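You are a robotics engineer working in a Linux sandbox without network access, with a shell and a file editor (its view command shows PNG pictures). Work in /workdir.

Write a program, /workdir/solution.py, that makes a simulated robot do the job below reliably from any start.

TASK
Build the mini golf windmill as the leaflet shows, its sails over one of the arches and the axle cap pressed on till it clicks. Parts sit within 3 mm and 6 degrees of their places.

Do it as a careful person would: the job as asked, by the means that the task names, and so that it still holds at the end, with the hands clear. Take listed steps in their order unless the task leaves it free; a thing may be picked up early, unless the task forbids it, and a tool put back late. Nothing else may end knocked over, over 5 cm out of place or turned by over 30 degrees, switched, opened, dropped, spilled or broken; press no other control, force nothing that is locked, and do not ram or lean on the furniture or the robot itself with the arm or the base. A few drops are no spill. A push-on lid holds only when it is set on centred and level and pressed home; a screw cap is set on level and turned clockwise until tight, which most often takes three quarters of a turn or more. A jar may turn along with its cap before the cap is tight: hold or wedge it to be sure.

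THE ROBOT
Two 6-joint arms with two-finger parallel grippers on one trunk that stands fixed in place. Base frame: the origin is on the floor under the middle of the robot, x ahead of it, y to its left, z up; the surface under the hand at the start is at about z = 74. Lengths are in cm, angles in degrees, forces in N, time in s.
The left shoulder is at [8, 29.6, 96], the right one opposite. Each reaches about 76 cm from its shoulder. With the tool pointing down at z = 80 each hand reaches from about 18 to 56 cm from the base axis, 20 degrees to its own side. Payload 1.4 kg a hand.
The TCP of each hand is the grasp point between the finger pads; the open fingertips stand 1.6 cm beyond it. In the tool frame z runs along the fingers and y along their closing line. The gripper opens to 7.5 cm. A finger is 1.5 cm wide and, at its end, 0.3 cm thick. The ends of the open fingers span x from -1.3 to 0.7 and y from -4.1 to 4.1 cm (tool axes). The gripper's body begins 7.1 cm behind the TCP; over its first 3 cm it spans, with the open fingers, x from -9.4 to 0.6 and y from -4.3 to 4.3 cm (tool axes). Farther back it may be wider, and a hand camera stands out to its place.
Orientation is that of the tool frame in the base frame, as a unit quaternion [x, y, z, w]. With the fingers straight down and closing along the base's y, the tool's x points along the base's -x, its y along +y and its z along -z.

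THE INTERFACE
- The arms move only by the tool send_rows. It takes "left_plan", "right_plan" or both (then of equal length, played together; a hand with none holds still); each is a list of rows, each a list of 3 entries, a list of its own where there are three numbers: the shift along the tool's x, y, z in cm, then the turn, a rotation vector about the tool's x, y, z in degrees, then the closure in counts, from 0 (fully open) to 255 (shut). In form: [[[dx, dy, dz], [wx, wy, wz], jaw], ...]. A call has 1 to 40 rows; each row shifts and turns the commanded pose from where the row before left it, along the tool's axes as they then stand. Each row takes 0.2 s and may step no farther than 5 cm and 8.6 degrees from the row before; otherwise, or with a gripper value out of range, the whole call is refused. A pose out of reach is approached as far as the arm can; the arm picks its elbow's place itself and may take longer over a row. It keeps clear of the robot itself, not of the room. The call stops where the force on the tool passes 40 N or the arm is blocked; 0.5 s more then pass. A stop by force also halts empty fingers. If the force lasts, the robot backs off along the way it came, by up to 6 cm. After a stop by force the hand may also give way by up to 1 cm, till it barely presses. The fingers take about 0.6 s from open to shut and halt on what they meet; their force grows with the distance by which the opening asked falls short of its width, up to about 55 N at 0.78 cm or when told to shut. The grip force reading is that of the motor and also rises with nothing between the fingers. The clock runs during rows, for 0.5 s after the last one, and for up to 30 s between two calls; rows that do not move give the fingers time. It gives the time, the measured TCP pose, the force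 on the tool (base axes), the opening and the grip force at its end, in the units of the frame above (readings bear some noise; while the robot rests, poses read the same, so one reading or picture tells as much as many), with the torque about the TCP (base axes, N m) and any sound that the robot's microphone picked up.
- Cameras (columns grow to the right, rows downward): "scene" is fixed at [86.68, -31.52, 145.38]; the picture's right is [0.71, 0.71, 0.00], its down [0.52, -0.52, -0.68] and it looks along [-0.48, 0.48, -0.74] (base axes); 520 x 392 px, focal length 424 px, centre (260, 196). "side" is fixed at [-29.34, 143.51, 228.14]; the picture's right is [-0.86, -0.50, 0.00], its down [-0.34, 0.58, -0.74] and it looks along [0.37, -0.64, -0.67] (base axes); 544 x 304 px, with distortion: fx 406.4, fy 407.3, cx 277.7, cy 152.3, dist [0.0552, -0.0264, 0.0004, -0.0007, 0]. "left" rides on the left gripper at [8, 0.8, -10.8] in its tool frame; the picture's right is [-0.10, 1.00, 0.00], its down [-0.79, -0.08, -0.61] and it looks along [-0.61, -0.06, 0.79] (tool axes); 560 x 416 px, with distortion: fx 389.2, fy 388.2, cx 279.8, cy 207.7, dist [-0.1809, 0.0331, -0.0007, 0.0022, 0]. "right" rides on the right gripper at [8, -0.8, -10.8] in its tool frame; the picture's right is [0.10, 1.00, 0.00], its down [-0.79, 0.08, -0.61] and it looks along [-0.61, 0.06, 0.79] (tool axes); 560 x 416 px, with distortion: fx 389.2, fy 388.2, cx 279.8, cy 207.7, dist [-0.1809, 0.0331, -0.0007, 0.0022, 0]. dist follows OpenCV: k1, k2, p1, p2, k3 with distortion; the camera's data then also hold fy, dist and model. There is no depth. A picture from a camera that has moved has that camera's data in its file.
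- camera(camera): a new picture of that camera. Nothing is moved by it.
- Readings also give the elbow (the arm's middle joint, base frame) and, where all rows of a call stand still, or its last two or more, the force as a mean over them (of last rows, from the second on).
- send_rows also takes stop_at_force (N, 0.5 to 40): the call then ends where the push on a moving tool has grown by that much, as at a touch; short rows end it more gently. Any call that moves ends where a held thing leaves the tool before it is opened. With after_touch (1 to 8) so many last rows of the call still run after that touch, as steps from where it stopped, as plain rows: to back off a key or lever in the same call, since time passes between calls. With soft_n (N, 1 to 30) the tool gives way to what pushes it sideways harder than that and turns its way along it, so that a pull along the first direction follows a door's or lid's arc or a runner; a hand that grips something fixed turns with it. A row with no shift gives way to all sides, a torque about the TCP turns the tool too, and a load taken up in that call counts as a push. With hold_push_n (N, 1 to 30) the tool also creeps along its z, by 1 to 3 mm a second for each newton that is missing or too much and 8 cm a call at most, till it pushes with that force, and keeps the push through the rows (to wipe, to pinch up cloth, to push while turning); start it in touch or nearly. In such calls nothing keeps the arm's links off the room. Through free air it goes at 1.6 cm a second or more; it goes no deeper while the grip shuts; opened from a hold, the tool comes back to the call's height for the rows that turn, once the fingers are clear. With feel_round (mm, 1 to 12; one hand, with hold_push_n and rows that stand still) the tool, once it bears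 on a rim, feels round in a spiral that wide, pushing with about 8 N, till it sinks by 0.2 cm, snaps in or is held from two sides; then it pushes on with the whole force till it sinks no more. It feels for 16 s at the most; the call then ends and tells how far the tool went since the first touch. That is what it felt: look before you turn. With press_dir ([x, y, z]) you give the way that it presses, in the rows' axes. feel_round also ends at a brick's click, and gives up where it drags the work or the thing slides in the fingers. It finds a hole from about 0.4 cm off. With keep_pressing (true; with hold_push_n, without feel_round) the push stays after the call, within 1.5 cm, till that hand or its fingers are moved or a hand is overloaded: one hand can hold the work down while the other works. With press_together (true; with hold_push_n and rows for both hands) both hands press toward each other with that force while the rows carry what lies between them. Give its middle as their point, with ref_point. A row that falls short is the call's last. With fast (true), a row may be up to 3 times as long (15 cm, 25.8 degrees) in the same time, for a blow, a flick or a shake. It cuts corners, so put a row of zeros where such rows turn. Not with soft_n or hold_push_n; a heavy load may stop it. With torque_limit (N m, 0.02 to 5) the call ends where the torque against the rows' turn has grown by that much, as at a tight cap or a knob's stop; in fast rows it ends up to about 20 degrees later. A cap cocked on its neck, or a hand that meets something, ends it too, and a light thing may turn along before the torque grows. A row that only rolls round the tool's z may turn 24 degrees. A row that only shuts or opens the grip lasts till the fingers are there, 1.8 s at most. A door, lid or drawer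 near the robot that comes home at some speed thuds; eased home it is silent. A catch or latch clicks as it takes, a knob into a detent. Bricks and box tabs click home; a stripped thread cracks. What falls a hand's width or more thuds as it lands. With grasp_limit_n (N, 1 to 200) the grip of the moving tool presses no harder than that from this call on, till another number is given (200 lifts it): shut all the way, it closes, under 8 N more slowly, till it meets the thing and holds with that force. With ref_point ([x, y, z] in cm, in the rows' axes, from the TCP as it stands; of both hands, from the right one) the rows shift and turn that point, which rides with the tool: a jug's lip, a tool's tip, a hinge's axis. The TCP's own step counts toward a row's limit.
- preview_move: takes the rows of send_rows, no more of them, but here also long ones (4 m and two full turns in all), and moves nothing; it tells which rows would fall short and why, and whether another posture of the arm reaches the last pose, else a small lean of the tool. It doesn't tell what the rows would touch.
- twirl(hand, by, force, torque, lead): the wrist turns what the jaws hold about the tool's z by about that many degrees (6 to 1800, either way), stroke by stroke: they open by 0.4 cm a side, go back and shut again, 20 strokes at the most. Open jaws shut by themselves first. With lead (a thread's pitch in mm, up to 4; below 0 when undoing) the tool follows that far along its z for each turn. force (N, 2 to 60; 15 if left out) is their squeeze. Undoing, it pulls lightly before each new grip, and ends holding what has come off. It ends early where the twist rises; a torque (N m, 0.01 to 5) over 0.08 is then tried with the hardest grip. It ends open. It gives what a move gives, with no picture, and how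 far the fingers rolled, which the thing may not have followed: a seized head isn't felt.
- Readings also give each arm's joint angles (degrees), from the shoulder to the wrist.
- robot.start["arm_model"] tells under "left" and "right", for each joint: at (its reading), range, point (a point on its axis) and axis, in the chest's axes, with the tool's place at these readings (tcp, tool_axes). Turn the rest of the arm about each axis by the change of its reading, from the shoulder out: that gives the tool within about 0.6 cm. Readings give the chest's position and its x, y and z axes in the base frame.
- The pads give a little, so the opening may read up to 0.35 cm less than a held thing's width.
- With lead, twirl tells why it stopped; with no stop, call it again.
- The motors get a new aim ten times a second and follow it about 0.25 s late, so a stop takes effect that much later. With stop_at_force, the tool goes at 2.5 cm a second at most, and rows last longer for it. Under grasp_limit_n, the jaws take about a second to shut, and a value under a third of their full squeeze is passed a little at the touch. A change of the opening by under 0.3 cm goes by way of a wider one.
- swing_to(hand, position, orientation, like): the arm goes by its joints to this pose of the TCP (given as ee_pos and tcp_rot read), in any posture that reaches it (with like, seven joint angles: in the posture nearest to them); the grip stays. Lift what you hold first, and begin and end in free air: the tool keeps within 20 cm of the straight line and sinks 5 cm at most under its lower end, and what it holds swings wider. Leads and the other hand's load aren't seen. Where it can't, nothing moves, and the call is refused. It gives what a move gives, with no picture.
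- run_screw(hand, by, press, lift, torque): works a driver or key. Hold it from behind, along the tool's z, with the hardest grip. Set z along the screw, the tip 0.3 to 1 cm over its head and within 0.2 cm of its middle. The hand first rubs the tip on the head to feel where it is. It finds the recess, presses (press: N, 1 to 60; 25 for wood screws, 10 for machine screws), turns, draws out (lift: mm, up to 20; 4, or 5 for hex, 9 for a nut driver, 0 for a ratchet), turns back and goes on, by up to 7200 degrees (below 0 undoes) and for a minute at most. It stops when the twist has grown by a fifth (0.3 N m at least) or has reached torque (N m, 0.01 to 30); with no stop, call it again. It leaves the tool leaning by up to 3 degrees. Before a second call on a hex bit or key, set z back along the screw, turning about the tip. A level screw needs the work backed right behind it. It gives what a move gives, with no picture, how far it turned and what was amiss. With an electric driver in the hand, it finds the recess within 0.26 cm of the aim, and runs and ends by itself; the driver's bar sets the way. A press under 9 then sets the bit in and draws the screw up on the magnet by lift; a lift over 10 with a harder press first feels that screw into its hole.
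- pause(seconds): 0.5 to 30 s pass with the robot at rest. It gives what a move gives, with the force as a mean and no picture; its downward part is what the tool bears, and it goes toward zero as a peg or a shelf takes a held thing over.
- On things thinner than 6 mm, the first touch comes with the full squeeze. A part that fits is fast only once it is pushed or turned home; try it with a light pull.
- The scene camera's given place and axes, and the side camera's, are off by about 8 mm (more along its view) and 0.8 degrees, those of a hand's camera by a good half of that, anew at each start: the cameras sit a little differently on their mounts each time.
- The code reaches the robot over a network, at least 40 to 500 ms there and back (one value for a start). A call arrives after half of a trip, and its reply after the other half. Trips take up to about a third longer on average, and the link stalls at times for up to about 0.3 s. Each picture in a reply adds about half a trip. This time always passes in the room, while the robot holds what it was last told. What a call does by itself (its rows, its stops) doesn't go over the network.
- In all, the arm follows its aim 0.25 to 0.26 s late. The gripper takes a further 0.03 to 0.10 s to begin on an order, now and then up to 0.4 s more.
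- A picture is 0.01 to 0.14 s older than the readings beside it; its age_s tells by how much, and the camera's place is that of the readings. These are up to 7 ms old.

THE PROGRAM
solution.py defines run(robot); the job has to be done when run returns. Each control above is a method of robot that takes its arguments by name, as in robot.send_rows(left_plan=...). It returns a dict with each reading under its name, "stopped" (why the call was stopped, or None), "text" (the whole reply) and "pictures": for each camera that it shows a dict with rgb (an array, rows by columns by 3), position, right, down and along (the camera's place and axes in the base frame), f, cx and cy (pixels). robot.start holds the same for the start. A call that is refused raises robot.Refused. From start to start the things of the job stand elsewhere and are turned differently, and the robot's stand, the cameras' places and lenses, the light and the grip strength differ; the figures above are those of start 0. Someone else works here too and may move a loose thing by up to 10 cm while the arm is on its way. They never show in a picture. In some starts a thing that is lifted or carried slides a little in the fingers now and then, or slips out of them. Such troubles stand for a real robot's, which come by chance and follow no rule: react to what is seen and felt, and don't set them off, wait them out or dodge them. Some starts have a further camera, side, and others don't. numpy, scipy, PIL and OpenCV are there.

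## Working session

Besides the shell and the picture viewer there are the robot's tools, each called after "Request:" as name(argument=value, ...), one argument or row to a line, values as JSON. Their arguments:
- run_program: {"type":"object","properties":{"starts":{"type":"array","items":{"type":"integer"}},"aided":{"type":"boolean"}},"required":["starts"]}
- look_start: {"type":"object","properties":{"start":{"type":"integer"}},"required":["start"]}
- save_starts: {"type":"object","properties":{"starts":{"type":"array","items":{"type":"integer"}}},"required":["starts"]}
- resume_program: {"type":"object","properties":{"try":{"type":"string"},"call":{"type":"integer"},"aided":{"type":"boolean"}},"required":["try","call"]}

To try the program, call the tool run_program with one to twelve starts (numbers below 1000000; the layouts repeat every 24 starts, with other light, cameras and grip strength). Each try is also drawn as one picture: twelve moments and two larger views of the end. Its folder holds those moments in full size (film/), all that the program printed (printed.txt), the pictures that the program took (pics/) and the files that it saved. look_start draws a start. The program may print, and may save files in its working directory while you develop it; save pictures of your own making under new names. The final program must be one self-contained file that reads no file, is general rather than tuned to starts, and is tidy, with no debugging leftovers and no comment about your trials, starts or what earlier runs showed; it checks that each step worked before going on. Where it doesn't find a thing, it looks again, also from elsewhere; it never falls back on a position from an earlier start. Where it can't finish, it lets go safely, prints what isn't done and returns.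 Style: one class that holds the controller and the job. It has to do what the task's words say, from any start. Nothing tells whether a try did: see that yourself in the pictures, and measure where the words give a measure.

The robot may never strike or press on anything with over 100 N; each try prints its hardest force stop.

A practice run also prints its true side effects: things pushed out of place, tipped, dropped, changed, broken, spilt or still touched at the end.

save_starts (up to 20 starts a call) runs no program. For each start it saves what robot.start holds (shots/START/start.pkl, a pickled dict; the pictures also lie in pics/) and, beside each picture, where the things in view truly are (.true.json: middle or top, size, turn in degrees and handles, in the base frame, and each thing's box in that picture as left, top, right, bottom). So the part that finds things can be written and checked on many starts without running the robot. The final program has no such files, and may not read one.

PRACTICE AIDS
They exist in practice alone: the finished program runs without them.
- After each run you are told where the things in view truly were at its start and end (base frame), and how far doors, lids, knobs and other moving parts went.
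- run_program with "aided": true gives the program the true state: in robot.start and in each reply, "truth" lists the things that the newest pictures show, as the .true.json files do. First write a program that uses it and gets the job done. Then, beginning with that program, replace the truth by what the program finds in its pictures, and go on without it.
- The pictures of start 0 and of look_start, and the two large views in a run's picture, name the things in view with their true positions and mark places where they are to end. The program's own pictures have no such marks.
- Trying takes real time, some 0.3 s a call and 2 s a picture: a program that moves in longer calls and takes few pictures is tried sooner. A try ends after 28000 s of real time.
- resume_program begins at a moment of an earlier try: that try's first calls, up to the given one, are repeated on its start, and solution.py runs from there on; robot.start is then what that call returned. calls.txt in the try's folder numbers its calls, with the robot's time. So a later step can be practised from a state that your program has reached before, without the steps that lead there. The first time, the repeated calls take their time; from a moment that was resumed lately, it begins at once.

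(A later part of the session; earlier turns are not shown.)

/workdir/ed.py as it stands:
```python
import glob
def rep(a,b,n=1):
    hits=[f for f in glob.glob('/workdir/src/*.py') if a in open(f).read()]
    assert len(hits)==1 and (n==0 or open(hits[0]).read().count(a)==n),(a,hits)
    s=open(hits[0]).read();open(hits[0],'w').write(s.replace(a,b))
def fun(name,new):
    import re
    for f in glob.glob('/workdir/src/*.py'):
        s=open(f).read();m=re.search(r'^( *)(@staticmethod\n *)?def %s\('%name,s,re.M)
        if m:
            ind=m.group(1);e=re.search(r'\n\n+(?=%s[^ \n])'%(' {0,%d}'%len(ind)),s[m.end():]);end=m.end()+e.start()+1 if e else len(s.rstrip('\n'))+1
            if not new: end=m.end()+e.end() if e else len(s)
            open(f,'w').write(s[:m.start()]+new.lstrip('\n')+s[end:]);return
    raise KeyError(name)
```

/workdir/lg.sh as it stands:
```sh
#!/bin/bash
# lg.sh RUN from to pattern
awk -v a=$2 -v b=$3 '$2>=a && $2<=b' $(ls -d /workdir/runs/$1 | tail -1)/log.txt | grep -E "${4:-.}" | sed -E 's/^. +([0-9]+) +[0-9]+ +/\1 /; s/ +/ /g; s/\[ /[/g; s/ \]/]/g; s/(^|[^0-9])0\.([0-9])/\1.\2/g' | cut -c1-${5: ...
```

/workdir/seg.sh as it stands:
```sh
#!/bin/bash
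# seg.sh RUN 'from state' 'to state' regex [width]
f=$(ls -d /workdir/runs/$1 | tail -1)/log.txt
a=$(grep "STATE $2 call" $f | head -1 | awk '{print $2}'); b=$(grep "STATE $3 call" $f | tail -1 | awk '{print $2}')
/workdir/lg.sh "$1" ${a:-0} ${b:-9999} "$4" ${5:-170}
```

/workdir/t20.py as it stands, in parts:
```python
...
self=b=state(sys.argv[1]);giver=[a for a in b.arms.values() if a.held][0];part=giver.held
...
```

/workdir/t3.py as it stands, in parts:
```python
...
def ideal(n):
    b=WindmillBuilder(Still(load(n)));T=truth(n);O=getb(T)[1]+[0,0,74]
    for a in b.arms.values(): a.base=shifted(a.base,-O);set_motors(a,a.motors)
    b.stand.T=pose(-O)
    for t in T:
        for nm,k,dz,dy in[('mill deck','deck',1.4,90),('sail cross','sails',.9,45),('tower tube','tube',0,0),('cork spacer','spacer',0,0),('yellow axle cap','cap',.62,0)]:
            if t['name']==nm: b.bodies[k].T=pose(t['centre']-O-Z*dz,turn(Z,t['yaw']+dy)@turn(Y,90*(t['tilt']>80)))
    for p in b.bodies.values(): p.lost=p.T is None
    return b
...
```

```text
truly, at the start (base frame, cm): plain mill wall middle [57.0, 27.0, 80.0], turned 0.0 degrees; arched mill wall middle [38.5, 24.0, 78.7], turned -90.0 degrees; plain mill wall middle [57.0, 21.0, 80.0], turned 0.0 degrees; arched mill wall middle [44.5, 24.0, 78.7], turned -90.0 degrees; mill deck middle [58.0, -15.5, 76.0], turned -90.0 degrees; tower tube middle [40.5, 13.5, 79.1], turned -90.0 degrees; mill head middle [39.2, 5.5, 78.9], turned -90.0 degrees; cork spacer middle [33.6, -2.1, 75.3], turned -39.0 degrees; sail cross middle [42.5, -15.0, 75.5], turned -90.0 degrees; yellow axle cap middle [34.4, 19.2, 75.2], turned -161.0 degrees; windmill work board middle [49.0, 4.0, 75.5], turned -90.0 degrees; windmill base middle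 [55.5, 4.0, 75.5], turned -90.0 degrees; red t-shirt middle [45.2, -38.0, 76.2], its own corners (two of the hem, then the upper outer ends) [[40.1, -40.3, 74.3], [45.6, -37.4, 74.2], [48.4, -44.2, 74.1], [40.8, -26.5, 74.1]], the middle of its top edge [49.7, -34.5, 74.2], 22% lying open; green long-sleeved shirt middle [48.1, 45.1, 76.6], its own corners (two of the hem, then the upper outer ends) [[43.5, 44.5, 74.3], [43.0, 48.9, 74.1], [50.6, 51.2, 75.6], [56.0, 41.5, 74.4]], the middle of its top edge [51.4, 54.9, 74.2], 17% lying open
truly, at the end (base frame, cm): plain mill wall middle [55.5, 7.8, 80.2], turned 0.0 degrees; arched mill wall middle [52.3, 4.0, 80.1], turned -90.0 degrees; plain mill wall middle [55.5, 0.2, 80.2], turned 0.0 degrees; arched mill wall middle [58.7, 4.0, 80.1], turned -90.0 degrees; mill deck middle [55.6, 3.9, 85.3], turned -90.0 degrees; tower tube middle [55.6, 4.0, 89.0], turned -34.0 degrees; mill head middle [53.3, 4.1, 95.3], turned -91.0 degrees; cork spacer middle [52.3, 4.1, 95.4], turned -91.0 degrees; sail cross middle [50.6, 4.1, 95.4], turned 89.0 degrees; yellow axle cap middle [48.8, 4.2, 95.5], turned 89.0 degrees; red t-shirt middle [45.2, -38.0, 76.2], its own corners (two of the hem, then the upper outer ends) [[40.1, -40.3, 74.3], [45.6, -37.4, 74.2], [48.4, -44.2, 74.1], [40.8, -26.5, 74.1]], the middle of its top edge [49.7, -34.5, 74.2], 22% lying open; windmill work board middle [49.0, 4.0, 75.5], turned -90.0 degrees; folded t-shirt middle [71.1, -35.0, 77.1], turned -89.0 degrees; folded t-shirt middle [71.0, -35.8, 75.0], turned -91.0 degrees
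RETRY first plain wall 1.1 [1.28 0.35 0.73]
RETRY first arched wall 3.75 [4.06 0.29 1.01]
FOUND first arched wall [9.66 0.01 2.46] [-0.01 -0.    1.  ] False 
SOUND heard: snap
SKEW 1.1
The windmill is built.
t 1100.5 cpu 69

start 201: the program ran to its end; ended at 1134 s after 911 calls; force stops 0; side effects: none; picture: runs/049_start201/film.png
truly, at the start (base frame, cm): plain mill wall middle [52.0, 22.0, 80.0], turned 0.0 degrees; arched mill wall middle [33.5, 19.0, 78.7], turned -90.0 degrees; plain mill wall middle [52.0, 16.0, 80.0], turned 0.0 degrees; arched mill wall middle [39.5, 19.0, 78.7], turned -90.0 degrees; mill deck middle [53.0, -20.5, 76.0], turned -90.0 degrees; tower tube middle [35.5, 8.5, 79.1], turned -90.0 degrees; mill head middle [34.2, 0.5, 78.9], turned -90.0 degrees; cork spacer middle [26.8, -0.9, 74.8], turned 179.0 degrees; sail cross middle [34.7, -19.6, 75.5], turned -90.0 degrees; yellow axle cap middle [39.4, -7.4, 75.2], turned -135.0 degrees; windmill work board middle [44.0, -1.0, 75.5], turned -90.0 degrees; windmill base middle [50.5, -1.0, 75.5], turned -90.0 degrees; green long-sleeved shirt middle [43.1, 40.1, 76.6], its own corners (two of the hem, then the upper outer ends) [[38.5, 39.5, 74.3], [38.0, 43.9, 74.1], [45.6, 46.2, 75.6], [51.0, 36.5, 74.4]], the middle of its top edge [46.4, 49.9, 74.2], 17% lying open; red t-shirt middle [40.2, -43.0, 76.2], its own corners (two of the hem, then the upper outer ends) [[35.1, -45.4, 74.3], [40.6, -42.4, 74.2], [43.4, -49.2, 74.1], [35.8, -31.5, 74.1]], the middle of its top edge [44.7, -39.5, 74.2], 22% lying open
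truly, at the end (base frame, cm): plain mill wall middle [50.5, 2.8, 80.2], turned 0.0 degrees; arched mill wall middle [47.3, -0.9, 80.1], turned -90.0 degrees; plain mill wall middle [50.5, -4.8, 80.2], turned 0.0 degrees; arched mill wall middle [53.7, -0.9, 80.1], turned -90.0 degrees; mill deck middle [50.4, -0.9, 85.3], turned -90.0 degrees; tower tube middle [50.4, -0.9, 89.0], turned -134.0 degrees; mill head middle [48.0, -0.9, 95.3], turned -89.0 degrees; cork spacer middle [47.0, -0.9, 95.4], turned 91.0 degrees; sail cross middle [45.3, -0.9, 95.4], turned 91.0 degrees; yellow axle cap middle [43.6, -1.0, 95.5], turned 91.0 degrees; green long-sleeved shirt middle [43.1, 40.1, 76.6], its own corners (two of the hem, then the upper outer ends) [[38.5, 39.5, 74.3], [38.0, 43.9, 74.1], [45.6, 46.2, 75.6], [51.0, 36.5, 74.4]], the middle of its top edge [46.4, 49.9, 74.2], 17% lying open; red t-shirt middle [40.2, -43.0, 76.2], its own corners (two of the hem, then the upper outer ends) [[35.1, -45.4, 74.3], [40.6, -42.4, 74.2], [43.4, -49.2, 74.1], [35.8, -31.5, 74.1]], the middle of its top edge [44.7, -39.5, 74.2], 22% lying open; folded t-shirt middle [66.1, -40.0, 77.1], turned -89.0 degrees; folded t-shirt middle [66.0, -40.9, 75.0], turned -91.0 degrees; windmill work board middle [44.0, -1.0, 75.5], turned -90.0 degrees
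RETRY first arched wall 3.75 [3.76 0.27 0.73]
SOUND heard: snap
SKEW -0.7
The windmill is built.
t 1133.9 cpu 63

start 203: the program ran to its end; ended at 1086 s after 885 calls; force stops 0; side effects: none; picture: runs/049_start203/film.png
truly, at the start (base frame, cm): plain mill wall middle [47.0, 12.0, 80.0], turned 0.0 degrees; arched mill wall middle [28.5, 9.0, 78.7], turned -90.0 degrees; plain mill wall middle [47.0, 6.0, 80.0], turned 0.0 degrees; arched mill wall middle [34.5, 9.0, 78.7], turned -90.0 degrees; mill deck middle [48.0, -30.5, 76.0], turned -90.0 degrees; tower tube middle [52.1, 23.8, 76.2], turned 172.0 degrees; mill head middle [29.2, -9.5, 78.9], turned -90.0 degrees; cork spacer middle [27.9, 19.6, 74.8], turned 14.0 degrees; sail cross middle [32.5, -30.0, 75.5], turned -90.0 degrees; yellow axle cap middle [27.8, -1.8, 75.2], turned 121.0 degrees; green long-sleeved shirt middle [38.1, 30.1, 76.6], its own corners (two of the hem, then the upper outer ends) [[33.5, 29.5, 74.3], [33.0, 33.9, 74.1], [40.6, 36.2, 75.6], [46.0, 26.5, 74.4]], the middle of its top edge [41.4, 39.9, 74.2], 17% lying open; windmill base middle [45.5, -11.0, 75.5], turned -90.0 degrees; windmill work board middle [39.0, -11.0, 75.5], turned -90.0 degrees; red t-shirt middle [35.2, -53.0, 76.2], its own corners (two of the hem, then the upper outer ends) [[30.1, -55.4, 74.3], [35.6, -52.4, 74.2], [38.4, -59.2, 74.1], [30.8, -41.5, 74.1]], the middle of its top edge [39.7, -49.5, 74.2], 22% lying open; windmill leaflet middle [67.3, -14.8, 87.3], turned -96.0 degrees
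truly, at the end (base frame, cm): plain mill wall middle [45.6, -7.2, 80.2], turned 0.0 degrees; arched mill wall middle [42.3, -11.0, 80.1], turned -90.0 degrees; plain mill wall middle [45.6, -14.8, 80.2], turned 0.0 degrees; arched mill wall middle [48.7, -11.0, 80.1], turned -90.0 degrees; mill deck middle [45.6, -11.1, 85.3], turned -90.0 degrees; tower tube middle [45.6, -11.1, 89.0], turned -61.0 degrees; mill head middle [43.3, -11.0, 95.3], turned -90.0 degrees; cork spacer middle [42.3, -11.0, 95.4], turned -90.0 degrees; sail cross middle [40.5, -11.0, 95.4], turned -91.0 degrees; yellow axle cap middle [38.8, -11.1, 95.5], turned 90.0 degrees; green long-sleeved shirt middle [38.1, 30.1, 76.6], its own corners (two of the hem, then the upper outer ends) [[33.5, 29.5, 74.3], [33.0, 33.9, 74.1], [40.6, 36.2, 75.6], [46.0, 26.5, 74.4]], the middle of its top edge [41.4, 39.9, 74.2], 17% lying open; red t-shirt middle [35.2, -53.0, 76.2], its own corners (two of the hem, then the upper outer ends) [[30.1, -55.4, 74.3], [35.6, -52.4, 74.2], [38.4, -59.2, 74.1], [30.8, -41.5, 74.1]], the middle of its top edge [39.7, -49.5, 74.2], 22% lying open; windmill base middle [45.5, -11.0, 75.5], turned -90.0 degrees; folded t-shirt middle [61.1, -50.0, 77.1], turned -89.0 degrees; folded t-shirt middle [61.0, -50.9, 75.0], turned -91.0 degrees; windmill work board middle [39.0, -11.0, 75.5], turned -90.0 degrees
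FOUND tube [ 6.37 -0.07 15.05] [ 0. -0.  1.] True 
SOUND heard: snap
SKEW 0.1
The windmill is built.
t 1086.4 cpu 78

start 204: the program ran to its end; ended at 1058 s after 1016 calls; force stops 0; side effects: none; picture: runs/049_start204/film.png
truly, at the start (base frame, cm): plain mill wall middle [42.0, 32.0, 80.0], turned 0.0 degrees; arched mill wall middle [23.5, 29.0, 78.7], turned -90.0 degrees; plain mill wall middle [42.0, 26.0, 80.0], turned 0.0 degrees; arched mill wall middle [29.5, 29.0, 78.7], turned -90.0 degrees; mill deck middle [43.0, -10.5, 76.0], turned -90.0 degrees; tower tube middle [23.3, 17.8, 79.1], turned 51.0 degrees; mill head middle [24.2, 10.5, 78.9], turned -90.0 degrees; cork spacer middle [17.2, 17.1, 74.8], turned 174.0 degrees; sail cross middle [27.5, -10.0, 75.5], turned -90.0 degrees; yellow axle cap middle [20.2, 5.0, 75.2], turned 109.0 degrees; windmill work board middle [34.0, 9.0, 75.5], turned -90.0 degrees; windmill base middle [40.5, 9.0, 75.5], turned -90.0 degrees; red t-shirt middle [30.2, -33.0, 76.2], its own corners (two of the hem, then the upper outer ends) [[25.1, -35.3, 74.3], [30.6, -32.4, 74.2], [33.4, -39.2, 74.1], [25.8, -21.5, 74.1]], the middle of its top edge [34.7, -29.5, 74.2], 22% lying open; green long-sleeved shirt middle [33.1, 50.1, 76.6], its own corners (two of the hem, then the upper outer ends) [[28.5, 49.5, 74.3], [28.0, 53.9, 74.1], [35.6, 56.2, 75.6], [41.0, 46.5, 74.4]], the middle of its top edge [36.4, 59.9, 74.2], 17% lying open; windmill leaflet middle [63.9, 10.4, 87.3], turned -97.0 degrees; folded t-shirt middle [56.1, -30.0, 77.1], turned -89.0 degrees
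truly, at the end (base frame, cm): plain mill wall middle [40.5, 12.8, 80.2], turned 0.0 degrees; arched mill wall middle [37.3, 9.0, 80.1], turned -90.0 degrees; plain mill wall middle [40.5, 5.2, 80.2], turned 0.0 degrees; arched mill wall middle [43.7, 9.0, 80.1], turned -90.0 degrees; mill deck middle [40.5, 9.0, 85.3], turned -91.0 degrees; tower tube middle [40.5, 9.0, 89.0], turned -13.0 degrees; mill head middle [38.2, 9.0, 95.3], turned -91.0 degrees; cork spacer middle [37.2, 9.0, 95.4], turned 89.0 degrees; sail cross middle [35.5, 9.0, 95.4], turned -91.0 degrees; yellow axle cap middle [33.8, 9.0, 95.5], turned 89.0 degrees; red t-shirt middle [30.2, -33.0, 76.2], its own corners (two of the hem, then the upper outer ends) [[25.1, -35.3, 74.3], [30.6, -32.4, 74.2], [33.4, -39.2, 74.1], [25.8, -21.5, 74.1]], the middle of its top edge [34.7, -29.5, 74.2], 22% lying open; green long-sleeved shirt middle [33.1, 50.1, 76.6], its own corners (two of the hem, then the upper outer ends) [[28.5, 49.5, 74.3], [28.0, 53.9, 74.1], [35.6, 56.2, 75.6], [41.0, 46.5, 74.4]], the middle of its top edge [36.4, 59.9, 74.2], 17% lying open; folded t-shirt middle [56.1, -30.0, 77.1], turned -89.0 degrees; windmill work board middle [34.0, 9.0, 75.5], turned -90.0 degrees; folded t-shirt middle [56.0, -30.8, 75.0], turned -91.0 degrees; windmill base middle [40.5, 9.0, 75.5], turned -90.0 degrees
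RETRY deck 1.2 [1.3  0.25 0.34]
Setback: the cap isn't seen where it was
FOUND cap [-12.42  -9.84   0.62] [ 0.03 -0.02  1.  ] False 
RETRY cap 1.0 [0.74 0.03 0.89]
SOUND heard: snap
SKEW 0.7
The windmill is built.
t 1058.0 cpu 73

start 205: the program ran to its end; ended at 2083 s after 1480 calls; force stops 0; side effects: mill cap is still touched; picture: runs/049_start205/film.png
truly, at the start (base frame, cm): plain mill wall middle [57.0, 17.0, 80.0], turned 0.0 degrees; arched mill wall middle [38.5, 14.0, 78.7], turned -90.0 degrees; plain mill wall middle [57.0, 11.0, 80.0], turned 0.0 degrees; arched mill wall middle [44.5, 14.0, 78.7], turned -90.0 degrees; mill deck middle [58.0, -25.5, 76.0], turned -90.0 degrees; tower tube middle [40.9, -13.7, 79.1], turned -7.0 degrees; mill head middle [39.2, -4.5, 78.9], turned -90.0 degrees; cork spacer middle [32.4, 7.3, 74.8], turned 6.0 degrees; sail cross middle [42.5, -25.0, 75.5], turned -90.0 degrees; yellow axle cap middle [49.8, 6.6, 75.2], turned 12.0 degrees; green long-sleeved shirt middle [48.1, 35.1, 76.6], its own corners (two of the hem, then the upper outer ends) [[43.5, 34.5, 74.3], [43.0, 38.9, 74.1], [50.6, 41.2, 75.6], [56.0, 31.5, 74.4]], the middle of its top edge [51.4, 44.9, 74.2], 17% lying open; red t-shirt middle [45.2, -48.0, 76.2], its own corners (two of the hem, then the upper outer ends) [[40.1, -50.4, 74.3], [45.6, -47.4, 74.2], [48.4, -54.2, 74.1], [40.8, -36.5, 74.1]], the middle of its top edge [49.7, -44.5, 74.2], 22% lying open
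truly, at the end (base frame, cm): plain mill wall middle [53.9, -1.4, 80.2], turned 2.0 degrees; arched mill wall middle [50.8, -5.3, 80.1], turned -88.0 degrees; plain mill wall middle [54.2, -9.0, 80.2], turned 2.0 degrees; arched mill wall middle [57.2, -5.1, 80.1], turned -88.0 degrees; mill deck middle [54.1, -5.3, 85.3], turned -88.0 degrees; tower tube middle [54.3, -5.2, 89.1], turned -61.0 degrees; mill head middle [52.2, -5.3, 95.4], turned -85.0 degrees; cork spacer middle [51.2, -5.3, 95.6], turned -85.0 degrees; sail cross middle [49.5, -5.5, 95.6], turned 93.0 degrees; yellow axle cap middle [47.8, -5.6, 95.7], turned -81.0 degrees; windmill base middle [53.9, -5.2, 75.5], turned -88.0 degrees; windmill work board middle [47.4, -5.2, 75.5], turned -87.0 degrees; windmill leaflet middle [77.4, -4.1, 87.3], turned -94.0 degrees; red t-shirt middle [45.2, -48.0, 76.2], its own corners (two of the hem, then the upper outer ends) [[40.1, -50.4, 74.3], [45.6, -47.4, 74.2], [48.4, -54.2, 74.1], [40.8, -36.5, 74.1]], the middle of its top edge [49.7, -44.5, 74.2], 22% lying open
RETRY first plain wall 1.1 [1.53 0.48 0.74]
RETRY first plain wall 1.1 [1.47 0.39 0.99]
RETRY first plain wall 1.1 [1.11 0.52 1.84]
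RETRY first plain wall 1.1 [1.37 0.68 2.03]
RETRY first arched wall 3.75 [3.73 0.39 1.09]
FOUND second arched wall [ 3.19 -0.4   2.47] [-0.  0.  1.] True 
SKEW 1.4
Setback: the cap isn't seen where it was
SKEW 1.7
FOUND cap [ 0.72 12.64  0.63] [ 0.06 -0.01  1.  ] True 
Setback: the fingers met something on their way to the cap
SKEW 1.3
FOUND cap [ 0.8  12.52  0.62] [0.02 0.   1.  ] True 
Setback: the fingers met something on their way to the cap
SKEW 1.1
FOUND cap [ 0.78 12.51  0.6 ] [ 0.02 -0.    1.  ] True 
SOUND heard: snap
):
  File "solution.py", line 2254, in run
    main(b)
    ~~~~^^^
  File "solution.py", line 2263, in main
    b.build()
    ~~~~~~~^^
  File "solution.py", line 2177, in build
    if not (self.next_part() and self.persist(8, self.proceed)):
                                 ~~~~~~~~~~~~^^^^^^^^^^^^^^^^^
  File "solution.py", line 2165, in persist
    step(*arguments)
    ~~~~^^^^^^^^^^^^
  File "solution.py", line 2109, in proceed
    self.install(self.next_part())
    ~~~~~~~~~~~~^^^^^^^^^^^^^^^^^^
  File "solution.py", line 2081, in install
    if not self.insert(self.holder(part) or self.pick_up(part), part) and part.kind == "arched wall":
           ~~~~~~~~~~~^^^^^^^^^^^^^^^^^^^^^^^^^^^^^^^^^^^^^^^^^^^^^^^
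  File "solution.py", line 2063, in insert
    finish(arm, part)
    ~~~~~~^^^^^^^^^^^
  File "solution.py", line 1981, in click_on
    self.watch(arm, cap, stray=False)
    ~~~~~~~~~~^^^^^^^^^^^^^^^^^^^^^^^
  File "solution.py", line 1820, in watch
    self.save(part.name + " again" * bool(stray) + " clicked" * self.clicked)  #dbg
                                                   ~~~~~~~~~~~^~~~~~~~~~~~~~
TypeError: can't multiply sequence by non-int of type 'numpy.bool'

start 207: the program ran to its end; ended at 1130 s after 887 calls; force stops 0; side effects: none; picture: runs/049_start207/film.png
truly, at the start (base frame, cm): plain mill wall middle [52.0, 12.0, 80.0], turned 0.0 degrees; arched mill wall middle [33.5, 9.0, 78.7], turned -90.0 degrees; plain mill wall middle [52.0, 6.0, 80.0], turned 0.0 degrees; arched mill wall middle [39.5, 9.0, 78.7], turned -90.0 degrees; mill deck middle [53.0, -30.5, 76.0], turned -90.0 degrees; tower tube middle [29.4, -2.9, 79.1], turned 179.0 degrees; mill head middle [34.2, -9.5, 78.9], turned -90.0 degrees; cork spacer middle [36.3, -17.6, 75.4], turned 50.0 degrees; sail cross middle [37.5, -30.0, 75.5], turned -90.0 degrees; yellow axle cap middle [40.8, -3.2, 75.2], turned 94.0 degrees; windmill base middle [50.5, -11.0, 75.5], turned -90.0 degrees; windmill work board middle [44.0, -11.0, 75.5], turned -90.0 degrees; green long-sleeved shirt middle [43.1, 30.1, 76.6], its own corners (two of the hem, then the upper outer ends) [[38.5, 29.5, 74.3], [38.0, 33.9, 74.1], [45.6, 36.2, 75.6], [51.0, 26.5, 74.4]], the middle of its top edge [46.4, 39.9, 74.2], 17% lying open; red t-shirt middle [40.2, -53.0, 76.2], its own corners (two of the hem, then the upper outer ends) [[35.1, -55.4, 74.3], [40.6, -52.4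, 74.2], [43.4, -59.2, 74.1], [35.8, -41.5, 74.1]], the middle of its top edge [44.7, -49.5, 74.2], 22% lying open; windmill leaflet middle [72.6, -8.4, 87.3], turned -83.0 degrees
truly, at the end (base frame, cm): plain mill wall middle [50.6, -7.2, 80.2], turned 0.0 degrees; arched mill wall middle [47.3, -11.0, 80.1], turned -90.0 degrees; plain mill wall middle [50.6, -14.8, 80.2], turned 0.0 degrees; arched mill wall middle [53.7, -11.0, 80.1], turned -90.0 degrees; mill deck middle [50.7, -11.0, 85.3], turned -90.0 degrees; tower tube middle [50.6, -11.0, 89.0], turned 97.0 degrees; mill head middle [48.2, -11.0, 95.3], turned -90.0 degrees; cork spacer middle [47.2, -11.0, 95.4], turned 90.0 degrees; sail cross middle [45.5, -11.1, 95.4], turned -89.0 degrees; yellow axle cap middle [43.8, -11.1, 95.5], turned 90.0 degrees; green long-sleeved shirt middle [43.1, 30.1, 76.6], its own corners (two of the hem, then the upper outer ends) [[38.5, 29.5, 74.3], [38.0, 33.9, 74.1], [45.6, 36.2, 75.6], [51.0, 26.5, 74.4]], the middle of its top edge [46.4, 39.9, 74.2], 17% lying open; red t-shirt middle [40.2, -53.0, 76.2], its own corners (two of the hem, then the upper outer ends) [[35.1, -55.4, 74.3], [40.6, -52.4, 74.2], [43.4, -59.2, 74.1], [35.8, -41.5, 74.1]], the middle of its top edge [44.7, -49.5, 74.2], 22% lying open; windmill base middle [50.5, -11.0, 75.5], turned -90.0 degrees; windmill work board middle [44.0, -11.0, 75.5], turned -90.0 degrees; folded t-shirt middle [66.1, -50.0, 77.1], turned -89.0 degrees; folded t-shirt middle [66.0, -50.9, 75.0], turned -91.0 degrees
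SOUND heard: snap
SKEW -0.3
The windmill is built.
t 1129.7 cpu 64

start 208: the program ran to its end; ended at 964 s after 948 calls; force stops 0; side effects: none; picture: runs/049_start208/film.png
truly, at the start (base frame, cm): plain mill wall middle [57.0, 32.0, 80.0], turned 0.0 degrees; arched mill wall middle [38.5, 29.0, 78.7], turned -90.0 degrees; plain mill wall middle [57.0, 26.0, 80.0], turned 0.0 degrees; arched mill wall middle [44.5, 29.0, 78.7], turned -90.0 degrees; mill deck middle [58.0, -10.5, 76.0], turned -90.0 degrees; tower tube middle [37.9, 19.5, 79.1], turned -177.0 degrees; mill head middle [39.2, 10.5, 78.9], turned -90.0 degrees; cork spacer middle [40.6, 1.8, 75.4], turned 136.0 degrees; sail cross middle [37.6, -11.0, 75.5], turned -175.0 degrees; yellow axle cap middle [31.1, 1.7, 74.6], turned 167.0 degrees; windmill work board middle [49.0, 9.0, 75.5], turned -90.0 degrees; windmill base middle [55.5, 9.0, 75.5], turned -90.0 degrees; red t-shirt middle [45.2, -33.0, 76.2], its own corners (two of the hem, then the upper outer ends) [[40.1, -35.3, 74.3], [45.6, -32.4, 74.2], [48.4, -39.2, 74.1], [40.8, -21.5, 74.1]], the middle of its top edge [49.7, -29.5, 74.2], 22% lying open; green long-sleeved shirt middle [48.1, 50.1, 76.6], its own corners (two of the hem, then the upper outer ends) [[43.5, 49.5, 74.3], [43.0, 53.9, 74.1], [50.6, 56.2, 75.6], [56.0, 46.5, 74.4]], the middle of its top edge [51.4, 59.9, 74.2], 17% lying open
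truly, at the end (base frame, cm): plain mill wall middle [55.5, 12.8, 80.2], turned 0.0 degrees; arched mill wall middle [52.3, 9.0, 80.1], turned -90.0 degrees; plain mill wall middle [55.5, 5.2, 80.2], turned 0.0 degrees; arched mill wall middle [58.7, 9.0, 80.1], turned -90.0 degrees; mill deck middle [55.5, 8.9, 85.3], turned -91.0 degrees; tower tube middle [55.5, 8.9, 89.0], turned 124.0 degrees; mill head middle [53.1, 9.0, 95.3], turned -90.0 degrees; cork spacer middle [52.1, 9.0, 95.4], turned 90.0 degrees; sail cross middle [50.4, 9.0, 95.4], turned 89.0 degrees; yellow axle cap middle [48.7, 9.0, 95.5], turned 90.0 degrees; red t-shirt middle [45.2, -33.0, 76.2], its own corners (two of the hem, then the upper outer ends) [[40.1, -35.3, 74.3], [45.6, -32.4, 74.2], [48.4, -39.2, 74.1], [40.8, -21.5, 74.1]], the middle of its top edge [49.7, -29.5, 74.2], 22% lying open; green long-sleeved shirt middle [48.1, 50.1, 76.6], its own corners (two of the hem, then the upper outer ends) [[43.5, 49.5, 74.3], [43.0, 53.9, 74.1], [50.6, 56.2, 75.6], [56.0, 46.5, 74.4]], the middle of its top edge [51.4, 59.9, 74.2], 17% lying open; windmill work board middle [49.0, 9.0, 75.5], turned -90.0 degrees; windmill base middle [55.5, 9.0, 75.5], turned -90.0 degrees; folded t-shirt middle [71.1, -30.0, 77.1], turned -89.0 degrees; folded t-shirt middle [71.0, -30.8, 75.0], turned -91.0 degrees
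RETRY first arched wall 3.75 [3.85 0.51 1.52]
FOUND first arched wall [9.73 0.06 2.45] [ 0.01 -0.    1.  ] False 
SOUND heard: snap
SKEW 0.4
The windmill is built.
t 964.4 cpu 66

start 210: the program ran to its end; ended at 1139 s after 899 calls; force stops 0; side effects: none; picture: runs/049_start210/film.png
truly, at the start (base frame, cm): plain mill wall middle [47.0, 32.0, 80.0], turned 0.0 degrees; arched mill wall middle [28.5, 29.0, 78.7], turned -90.0 degrees; plain mill wall middle [47.0, 26.0, 80.0], turned 0.0 degrees; arched mill wall middle [34.5, 29.0, 78.7], turned -90.0 degrees; mill deck middle [48.0, -10.5, 76.0], turned -90.0 degrees; tower tube middle [33.7, 3.7, 79.1], turned 84.0 degrees; mill head middle [29.2, 10.5, 78.9], turned -90.0 degrees; cork spacer middle [20.7, 10.8, 74.8], turned -109.0 degrees; sail cross middle [32.5, -10.0, 75.5], turned -90.0 degrees; yellow axle cap middle [21.2, -3.6, 74.6], turned 30.0 degrees; windmill work board middle [39.0, 9.0, 75.5], turned -90.0 degrees; windmill base middle [45.5, 9.0, 75.5], turned -90.0 degrees; green long-sleeved shirt middle [38.1, 50.1, 76.6], its own corners (two of the hem, then the upper outer ends) [[33.5, 49.5, 74.3], [33.0, 53.9, 74.1], [40.6, 56.2, 75.6], [46.0, 46.5, 74.4]], the middle of its top edge [41.4, 59.9, 74.2], 17% lying open; red t-shirt middle [35.2, -33.0, 76.2], its own corners (two of the hem, then the upper outer ends) [[30.1, -35.4, 74.3], [35.6, -32.4, 74.2], [38.4, -39.2, 74.1], [30.8, -21.5, 74.1]], the middle of its top edge [39.7, -29.5, 74.2], 22% lying open; windmill leaflet middle [67.8, 12.2, 87.3], turned -88.0 degrees
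truly, at the end (base frame, cm): plain mill wall middle [45.6, 12.8, 80.2], turned 0.0 degrees; arched mill wall middle [42.4, 9.0, 80.1], turned -90.0 degrees; plain mill wall middle [45.6, 5.2, 80.2], turned 0.0 degrees; arched mill wall middle [48.7, 9.0, 80.1], turned -90.0 degrees; mill deck middle [45.7, 9.0, 85.3], turned -90.0 degrees; tower tube middle [45.7, 9.0, 89.0], turned 37.0 degrees; mill head middle [43.4, 9.0, 95.3], turned -90.0 degrees; cork spacer middle [42.4, 8.9, 95.4], turned -90.0 degrees; sail cross middle [40.7, 8.9, 95.4], turned 90.0 degrees; yellow axle cap middle [38.9, 8.9, 95.5], turned 90.0 degrees; red t-shirt middle [35.2, -33.0, 76.2], its own corners (two of the hem, then the upper outer ends) [[30.1, -35.4, 74.3], [35.6, -32.4, 74.2], [38.4, -39.2, 74.1], [30.8, -21.5, 74.1]], the middle of its top edge [39.7, -29.5, 74.2], 22% lying open; green long-sleeved shirt middle [38.1, 50.1, 76.6], its own corners (two of the hem, then the upper outer ends) [[33.5, 49.5, 74.3], [33.0, 53.9, 74.1], [40.6, 56.2, 75.6], [46.0, 46.5, 74.4]], the middle of its top edge [41.4, 59.9, 74.2], 17% lying open; windmill work board middle [39.0, 9.0, 75.5], turned -90.0 degrees; folded t-shirt middle [61.1, -30.0, 77.1], turned -89.0 degrees; folded t-shirt middle [61.0, -30.9, 75.0], turned -91.0 degrees; windmill base middle [45.5, 9.0, 75.5], turned -90.0 degrees
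Setback: the fingers met something on their way to the cap
FOUND cap [-17.82 -12.63  -0.06] [ 0.01 -0.02  1.  ] True 
SOUND heard: snap
SKEW -0.3
The windmill is built.
t 1139.1 cpu 65

start 213: the program ran to its end; ended at 981 s after 967 calls; force stops 0; side effects: none; picture: runs/049_start213/film.png
truly, at the start (base frame, cm): plain mill wall middle [47.0, 17.0, 80.0], turned 0.0 degrees; arched mill wall middle [28.5, 14.0, 78.7], turned -90.0 degrees; plain mill wall middle [47.0, 11.0, 80.0], turned 0.0 degrees; arched mill wall middle [34.5, 14.0, 78.7], turned -90.0 degrees; mill deck middle [48.0, -25.5, 76.0], turned -90.0 degrees; tower tube middle [56.5, 19.5, 78.8], turned -170.0 degrees; mill head middle [29.2, -4.5, 78.9], turned -90.0 degrees; cork spacer middle [21.6, -13.1, 74.8], turned -167.0 degrees; sail cross middle [32.5, -25.0, 75.5], turned -90.0 degrees; yellow axle cap middle [30.4, -13.1, 75.2], turned -108.0 degrees; windmill base middle [45.5, -6.0, 75.5], turned -90.0 degrees; green long-sleeved shirt middle [38.1, 35.1, 76.6], its own corners (two of the hem, then the upper outer ends) [[33.5, 34.5, 74.3], [33.0, 38.9, 74.1], [40.6, 41.2, 75.6], [46.0, 31.5, 74.4]], the middle of its top edge [41.4, 44.9, 74.2], 17% lying open; windmill work board middle [39.0, -6.0, 75.5], turned -90.0 degrees; red t-shirt middle [35.2, -48.0, 76.2], its own corners (two of the hem, then the upper outer ends) [[30.1, -50.4, 74.3], [35.6, -47.4, 74.2], [38.4, -54.2, 74.1], [30.8, -36.5, 74.1]], the middle of its top edge [39.7, -44.5, 74.2], 22% lying open; windmill leaflet middle [67.5, -6.7, 87.3], turned -85.0 degrees; folded t-shirt middle [61.1, -45.0, 77.1], turned -89.0 degrees
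truly, at the end (base frame, cm): plain mill wall middle [45.5, -2.2, 80.2], turned 0.0 degrees; arched mill wall middle [42.3, -6.1, 80.1], turned -90.0 degrees; plain mill wall middle [45.4, -9.8, 80.2], turned 0.0 degrees; arched mill wall middle [48.7, -6.0, 80.1], turned -90.0 degrees; mill deck middle [45.4, -6.0, 85.3], turned -90.0 degrees; tower tube middle [45.3, -6.0, 89.0], turned 161.0 degrees; mill head middle [43.0, -6.0, 95.3], turned -90.0 degrees; cork spacer middle [42.0, -6.0, 95.4], turned -90.0 degrees; sail cross middle [40.3, -6.0, 95.4], turned -90.0 degrees; yellow axle cap middle [38.6, -6.0, 95.5], turned -90.0 degrees; green long-sleeved shirt middle [38.1, 35.1, 76.6], its own corners (two of the hem, then the upper outer ends) [[33.5, 34.5, 74.3], [33.0, 38.9, 74.1], [40.6, 41.2, 75.6], [46.0, 31.5, 74.4]], the middle of its top edge [41.4, 44.9, 74.2], 17% lying open; red t-shirt middle [35.2, -48.0, 76.2], its own corners (two of the hem, then the upper outer ends) [[30.1, -50.4, 74.3], [35.6, -47.4, 74.2], [38.4, -54.2, 74.1], [30.8, -36.5, 74.1]], the middle of its top edge [39.7, -44.5, 74.2], 22% lying open; folded t-shirt middle [61.1, -45.0, 77.1], turned -89.0 degrees; folded t-shirt middle [61.0, -45.9, 75.0], turned -91.0 degrees; windmill base middle [45.5, -6.0, 75.5], turned -90.0 degrees; windmill work board middle [39.0, -6.0, 75.5], turned -90.0 degrees
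RETRY cap 1.0 [0.75 0.06 1.54]
SOUND heard: snap
SOUND right hand out of reach, approached as far as the arm can: row 2 (row 2: the arm would meet the other arm; short by 0.7 cm and 0.0 degrees)
Setback: a move was hindered: out of reach
FOUND cap [ 0.25  0.02 21.59] [ 1.   -0.01 -0.07] True 
SKEW 0.3
The windmill is built.
t 981.4 cpu 71
```

```bash
cd /workdir; python3 - <<'EOF'
from ed import *
rep('" clicked" * self.clicked','" clicked" * bool(self.clicked)')
EOF
sed -i "s/('sail cross','sails'/('sail cross','sail cross'/" t3.py; ./seg.sh 049_start205 'xx' 'first plain wall done' 'plan|measure|RETRY|BARRED|observer|gripped|sits|RESULT|mount' 190
```

```text
15 mount left 1.0 [-.33 -.12 .32 .49 .02 .05]
19 mount left .98 [-.33 -.12 .31 .53 .03 .02]
23 mount left .99 [-.33 -.11 .32 .55 .02 .03]
33 mount right .98 [.42 .16 -.33 -.03 -.01 -.24]
37 mount right .98 [.42 .15 -.34 -.05 -.02 -.3]
41 mount right .98 [.41 .14 -.33 -.03 .03 -.35]
48 plan first plain wall left 1.37 = .06 + 1.31 best .03 .78 [4. 0. 6.4] [-.64 0. -.77]
48 plan first plain wall right 6.12 = .96 + 5.17 best .96 .16 [0. 0. 6.2] [.87 0. -.5]
66 gripped .58 30.0 [.05 -.11 -.05 1.09 .43 .75]
71 observer right [-.15 -.92 .35] side [.05 1. -0.]
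77 measure first plain wall .49/189 .81/259 [.15 -.44 3.25 -.42 -.07 -1.34] slid [.26 1.23 -.45 -.95 1.74 -2.18] on [6.47 .04 2.43] 
80 measure first plain wall .97/180 .94/264 [1.16 -1.71 2.76 -.73 2.23 -4.85] slid [-.16 .03 .48 .34 3.72 -.36] on [6.33 .02 2.49] 
84 measure first plain wall .95/178 .89/267 [1.02 -1.12 1.77 -.35 2.72 -3.8] slid [.07 .01 -.03 0. .22 -.09] on [6.28 .05 2.52] 
91 measure first plain wall .94/166 .94/275 [-.02 .05 1.98 .41 -.11 -1.17] slid [.14 .05 -.18 .43 -.49 1.25] on [6.3 0. 2.49] 
105 measure first plain wall .96/176 .94/241 [.21 -.4 1.5 -.46 -.07 .51] slid [-.01 -.17 -.03 .2 -.16 -.65] on [6.29 .06 2.46] 
110 measure first plain wall .95/175 .96/236 [-.03 -.14 1.12 -.07 .15 .54] slid [.07 -.02 -.01 .01 -.04 .03] on [6.32 .05 2.47] 
131 measure first plain wall .95/177 .97/243 [.2 -.43 1.53 -.13 -.28 .67] slid [.11 .1 -.2 -.05 -.26 -.2] on [6.41 -.05 2.41] 
131 RETRY first plain wall 1.1 [1.53 .48 .74]
137 observer right [-.48 -.86 .18] side [.53 .85 -.03]
143 measure first plain wall .97/206 .95/356 [.29 -.58 2.68 -.18 -.38 .88] slid [-.05 -.07 .06 .16 .05 .09] on [6.45 -.06 2.43] 
148 measure first plain wall .96/224 .94/335 [.02 -.22 1.49 .41 -.11 .9] slid [.03 -.04 .04 .01 -.09 .13] on [6.43 -.08 2.44] 
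159 measure first plain wall .94/230 .95/333 [.11 -.26 1.56 .74 -.54 1.42] slid [.02 .1 -.09 -1.1 -.2 -.1] on [6.43 -.07 2.43] 
166 measure first plain wall .96/224 .93/328 [.09 -.06 1.28 .11 -.22 .98] slid [-.01 -0. .06 .93 .2 -.11] on [6.43 -.07 2.44] 
181 measure first plain wall .94/230 .94/337 [.26 -.28 1.47 -.17 -.52 .83] slid [-.07 -.1 .05 .18 -.16 .21] on [6.43 -.08 2.44] 
181 RETRY first plain wall 1.1 [1.47 .39 .99]
189 measure first plain wall .96/225 .95/364 [.5 -.71 2.75 -1.15 -1.03 .77] slid [.01 -0. -.03 .1 .09 .03] on [6.44 -.09 2.44] 
196 measure first plain wall .96/218 .94/329 [-.21 .11 1.39 1.48 0. .84] slid [-0. -.05 -.01 -1.02 -.44 .28] on [6.44 -.08 2.44] 
204 measure first plain wall .96/221 .95/333 [.13 -.15 1.44 1.02 -.41 .82] slid [-.01 -.01 .03 .01 -.05 .04] on [6.42 -.09 2.44] 
215 measure first plain wall .96/226 .95/338 [.26 -.24 1.49 -.06 -.31 .32] slid [-.01 .04 .02 1.02 .38 -.25] on [6.41 -.1 2.45] 
223 measure first plain wall .95/227 .94/324 [.13 -.07 1.14 .07 -.2 .27] slid [.01 .01 .02 -.01 -.08 .03] on [6.4 -.11 2.46] 
232 BARRED first plain wall [.73 .33 2.01]
239 measure first plain wall .95/226 .93/318 [.4 -.33 1.11 .82 -1.48 .72] slid [.09 .11 -.1 -1.29 -.29 -.02] on [6.42 -.08 2.44] 
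239 RETRY first plain wall 1.1 [1.11 .52 1.84]
248 observer right [-.17 -.92 .35] side [-.41 .88 -.25]
254 measure first plain wall .98/144 .96/329 [.17 -.44 2.87 .16 -.87 .79] slid [-.01 -.13 -.02 .37 -.19 .16] on [6.43 -.08 2.47] 
262 measure first plain wall .96/150 .93/315 [.04 -.14 1.67 .32 -.6 .74] slid [-.03 -.01 .04 -.17 .14 .14] on [6.4 -.08 2.48] 
267 measure first plain wall .95/151 .92/306 [.02 -.1 1.52 .4 -.72 .75] slid [-.03 .04 -.05 -.1 -.14 -.02] on [6.42 -.09 2.47] 
277 BARRED first plain wall [.83 .18 1.07]
284 measure first plain wall .98/160 .94/287 [.21 -.64 1.38 -1.67 -.71 -.91] slid [.1 .14 -.03 .96 .11 -.21] on [6.42 -.07 2.48] 
284 RETRY first plain wall 1.1 [1.37 .68 2.03]
295 measure first plain wall .96/152 .92/332 [.41 -.4 2.84 -1.79 -1.29 .19] slid [-.06 -.13 .05 .41 -.05 -.12] on [6.42 -.08 2.48] 
304 measure first plain wall .96/155 .96/313 [-0. .06 1.8 .31 .05 -.02] slid [-.04 -.01 -.02 -0. -.18 .3] on [6.41 -.1 2.48] 
310 measure first plain wall .95/162 .95/285 [-.02 .05 1.37 .47 .16 -.11] slid [.04 .02 .02 -.1 .01 .03] on [6.42 -.09 2.47] 
317 measure first plain wall .95/152 .96/280 [.04 .06 .57 .22 -.27 -.12] slid [-.03 -.04 .02 .13 -.13 -.06] on [6.42 -.09 2.47] 
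323 measure first plain wall .98/149 .97/284 [-0. .04 .03 1.18 -.09 .53] slid [-.05 -.01 -.02 -1.13 .27 .12] on [6.42 -.08 2.45] 
329 sits first plain wall .95/171 [-.01 .1 .43] skew .2 
329 RESULT first plain wall [-.01 .1 .43] 
```

```bash
cd /workdir; ./lg.sh 049_start205 44 131 '.' 150 | grep -v -E '^[0-9]+ st|creep' | awk 'NR<=62'
```

```text
45 look right 1.00 of 76 [.05 .1 -.01 .22 .16 .09] #45
45 boboar 1.00/76
46 travel right 1.8 1 20 [-10. -5. 100. 62. 0. 0.] [-13.48 -29.22 28.39]
47 send right 20 lag [.04 -.21 .09 .66 .53 -.82] F [1.5 -.5 .9] w 7.49 None
47 hints sail cross
47 detect sail cross | [-6.5 -19. .7] .56 .96/714
47 hints deck
47 detect deck | [9. -19.5 .8] .49 .99/663
47 hints tube
47 detect tube | [-8.1 -7.7 5.2] .47 .99/260
47 hints cap
47 detect cap | [.8 12.6 .6] .62 .94/85
47 hints spacer
47 detect spacer | [-16.6 13.3 .9] .24 .89/31 | [-3.5 14.8 3.4] .23 .48/48 | [-3.7 25.4 3.3] .23 .50/42 | [3.6 23.9 3.1] .22 .39/61 | [-12.1 24.9 3.3]
48 plan first plain wall left 1.37 = .06 + 1.31 best .03 .78 [4. 0. 6.4] [-.64 0. -.77]
48 plan first plain wall right 6.12 = .96 + 5.17 best .96 .16 [0. 0. 6.2] [.87 0. -.5]
49 send left 2 lag [-.08 -.02 .08 .27 -.36 .28] F [1.9 .3 .4] w 2.59 None
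50 travel left 1.8 1 14 [-25.89 31.67 93.21 18.92 -16.2 -20.62] [3.44 17. 13.93]
51 send left 14 lag [-.01 .38 -.18 -.94 -.58 -.6] F [-.9 .9 2.1] w 2.59 None
53 look left .93 of 383 [-0. 0. -.01 -.32 .23 -.2] #53
53 boboar .77/45 babase .98/105 fiplai .91/82 seplai .97/149
53 confirm first plain wall .91/82 [8.06 17.15 2.19] 
54 send left 3 lag [.14 .27 -.05 -1. -.36 -.18] F [.5 -1.1 .1] w 2.59 None
55 send left 2 lag [.21 .16 .46 -1.32 -.26 .11] F [-.3 .5 1.9] w 2.59 None
56 send left 2 lag [.04 .06 .67 -1.49 -.06 .55] F [-.1 -.8 1.3] w 2.59 None
57 send left 2 lag [.01 .22 -.01 -.51 .02 .32] F [-.9 1. 1.7] w 2.59 None
58 send left 2 lag [.1 .24 .3 -1.08 .29 .68] F [.6 -1.1 2.5] w 2.59 None
59 send left 2 lag [.13 .32 -0. -.49 .47 .75] F [-1.4 .4 2.8] w 2.59 None
60 send left 1 lag [.06 .17 .42 -1.22 .34 .69] F [-.5 .2 1.6] w 2.59 None
62 look left .94 of 477 [.02 -.02 -.02 .02 .11 -.16] #62
62 boboar .82/64 babase .90/110 fiplai .97/103 seplai .98/177 fiarch 1.00/21
62 confirm first plain wall .97/103 [8.02 16.86 2.19] 
63 send left 1 lag [.07 .28 .05 -.94 .52 .93] F [-.6 -.7 1.3] w 2.59 None
64 send left 1 lag [.04 .3 .1 -.91 .38 .72] F [-2.4 .6 1.] w 2.59 None
65 send left 1 lag [.07 .19 .2 -.9 .41 .76] F [-1.1 1. 1.] w 2.59 None
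66 send left 2 lag [.01 .12 .19 -.65 .23 .5] F [-5.2 3.1 1.5] w .58 None
66 gripped .58 30.0 [.05 -.11 -.05 1.09 .43 .75]
67 send left 9 lag [-.12 -.21 -.28 -.36 -.29 .54] F [.1 .1 -1.6] w .58 None
67 end first plain wall [.57]
68 travel left 1.8 1 10 [-46.35 64.82 36.67 48.38 -27.25 -38.36] [1.97 -3.75 12.39]
69 send left 10 lag [-.04 -.41 1.09 .18 -.95 -.84] F [-4.8 6.1 -1.4] w .58 None
70 travel right 1.8 1 20 [-5.32 43.52 75.48 57.55 -41.74 -86.41] [3.26 -20.52 12.]
71 send right 20 lag [-.06 .34 -.31 .04 -1.04 -.99] F [-4.7 1.1 .9] w 7.49 None
71 observer right [-.15 -.92 .35] side [.05 1. -0.]
71 STATE first plain wall call 71 t 132.6
74 look left .51 of 382 [-.2 -.18 .37 .22 -.34 -.89] #73
74 look right .66 of 692 [.18 -.38 .26 -.61 -.31 -.59] #74
74 boboar .49/106 babase .48/271 fiplai .90/187 seplai .20/6 fiarch .02/21 dedeck .54/242 tutube .36/89 hehead .61/9 sasail .97/131 cacap .24/8
77 look left .68 of 377 [.2 -.7 -.69 .67 -1.86 -2.41] #76
77 look right .87 of 685 [-.37 -.94 .09 .13 .32 -3.14] #77
77 boboar .93/97 babase .81/259 fiplai .49/189 seplai 1.00/4 dedeck .80/251 tutube .98/92 hehead .98/26 sasail .98/135 cacap .68/6
77 measure first plain wall .49/189 .81/259 [.15 -.44 3.25 -.42 -.07 -1.34] slid [.26 1.23 -.45 -.95 1.74 -2.18] on [6.47 .04 2.43] 
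80 look left .83 of 365 [.14 .09 -.04 -.06 -0. -.47] #79
80 look right .96 of 699 [.01 -.02 -.03 .02 0. -.13] #80
80 boboar .93/99 babase .94/264 fiplai .97/180 seplai .94/8 dedeck .80/251 tutube 1.00/92 hehead .98/27 sasail .97/135 cacap .77/6
80 measure first plain wall .97/180 .94/264 [1.16 -1.71 2.76 -.73 2.23 -4.85] slid [-.16 .03 .48 .34 3.72 -.36] on [6.33 .02 2.49] 
81 send left 1 lag [-0. -1.03 1.17 -1.81 -.51 -.53] F [3.6 -5. 0.] w .58 None
84 look left .84 of 388 [.22 .01 -.23 -.08 -.3 .18] #83
84 look right .93 of 685 [-.06 .01 .01 -.05 -.01 -.3] #84
84 boboar .85/96 babase .89/267 fiplai .95/178 seplai .79/12 dedeck .83/247 tutube .93/101 hehead .98/26 sasail .98/135 cacap .81/5
84 measure first plain wall .95/178 .89/267 [1.02 -1.12 1.77 -.35 2.72 -3.8] slid [.07 .01 -.03 0. .22 -.09] on [6.28 .05 2.52] 
85 send left 8 lag [-.08 -.39 .05 -.85 -1.03 -.58] F [4.9 -4.9 -.4] w .58 None
```

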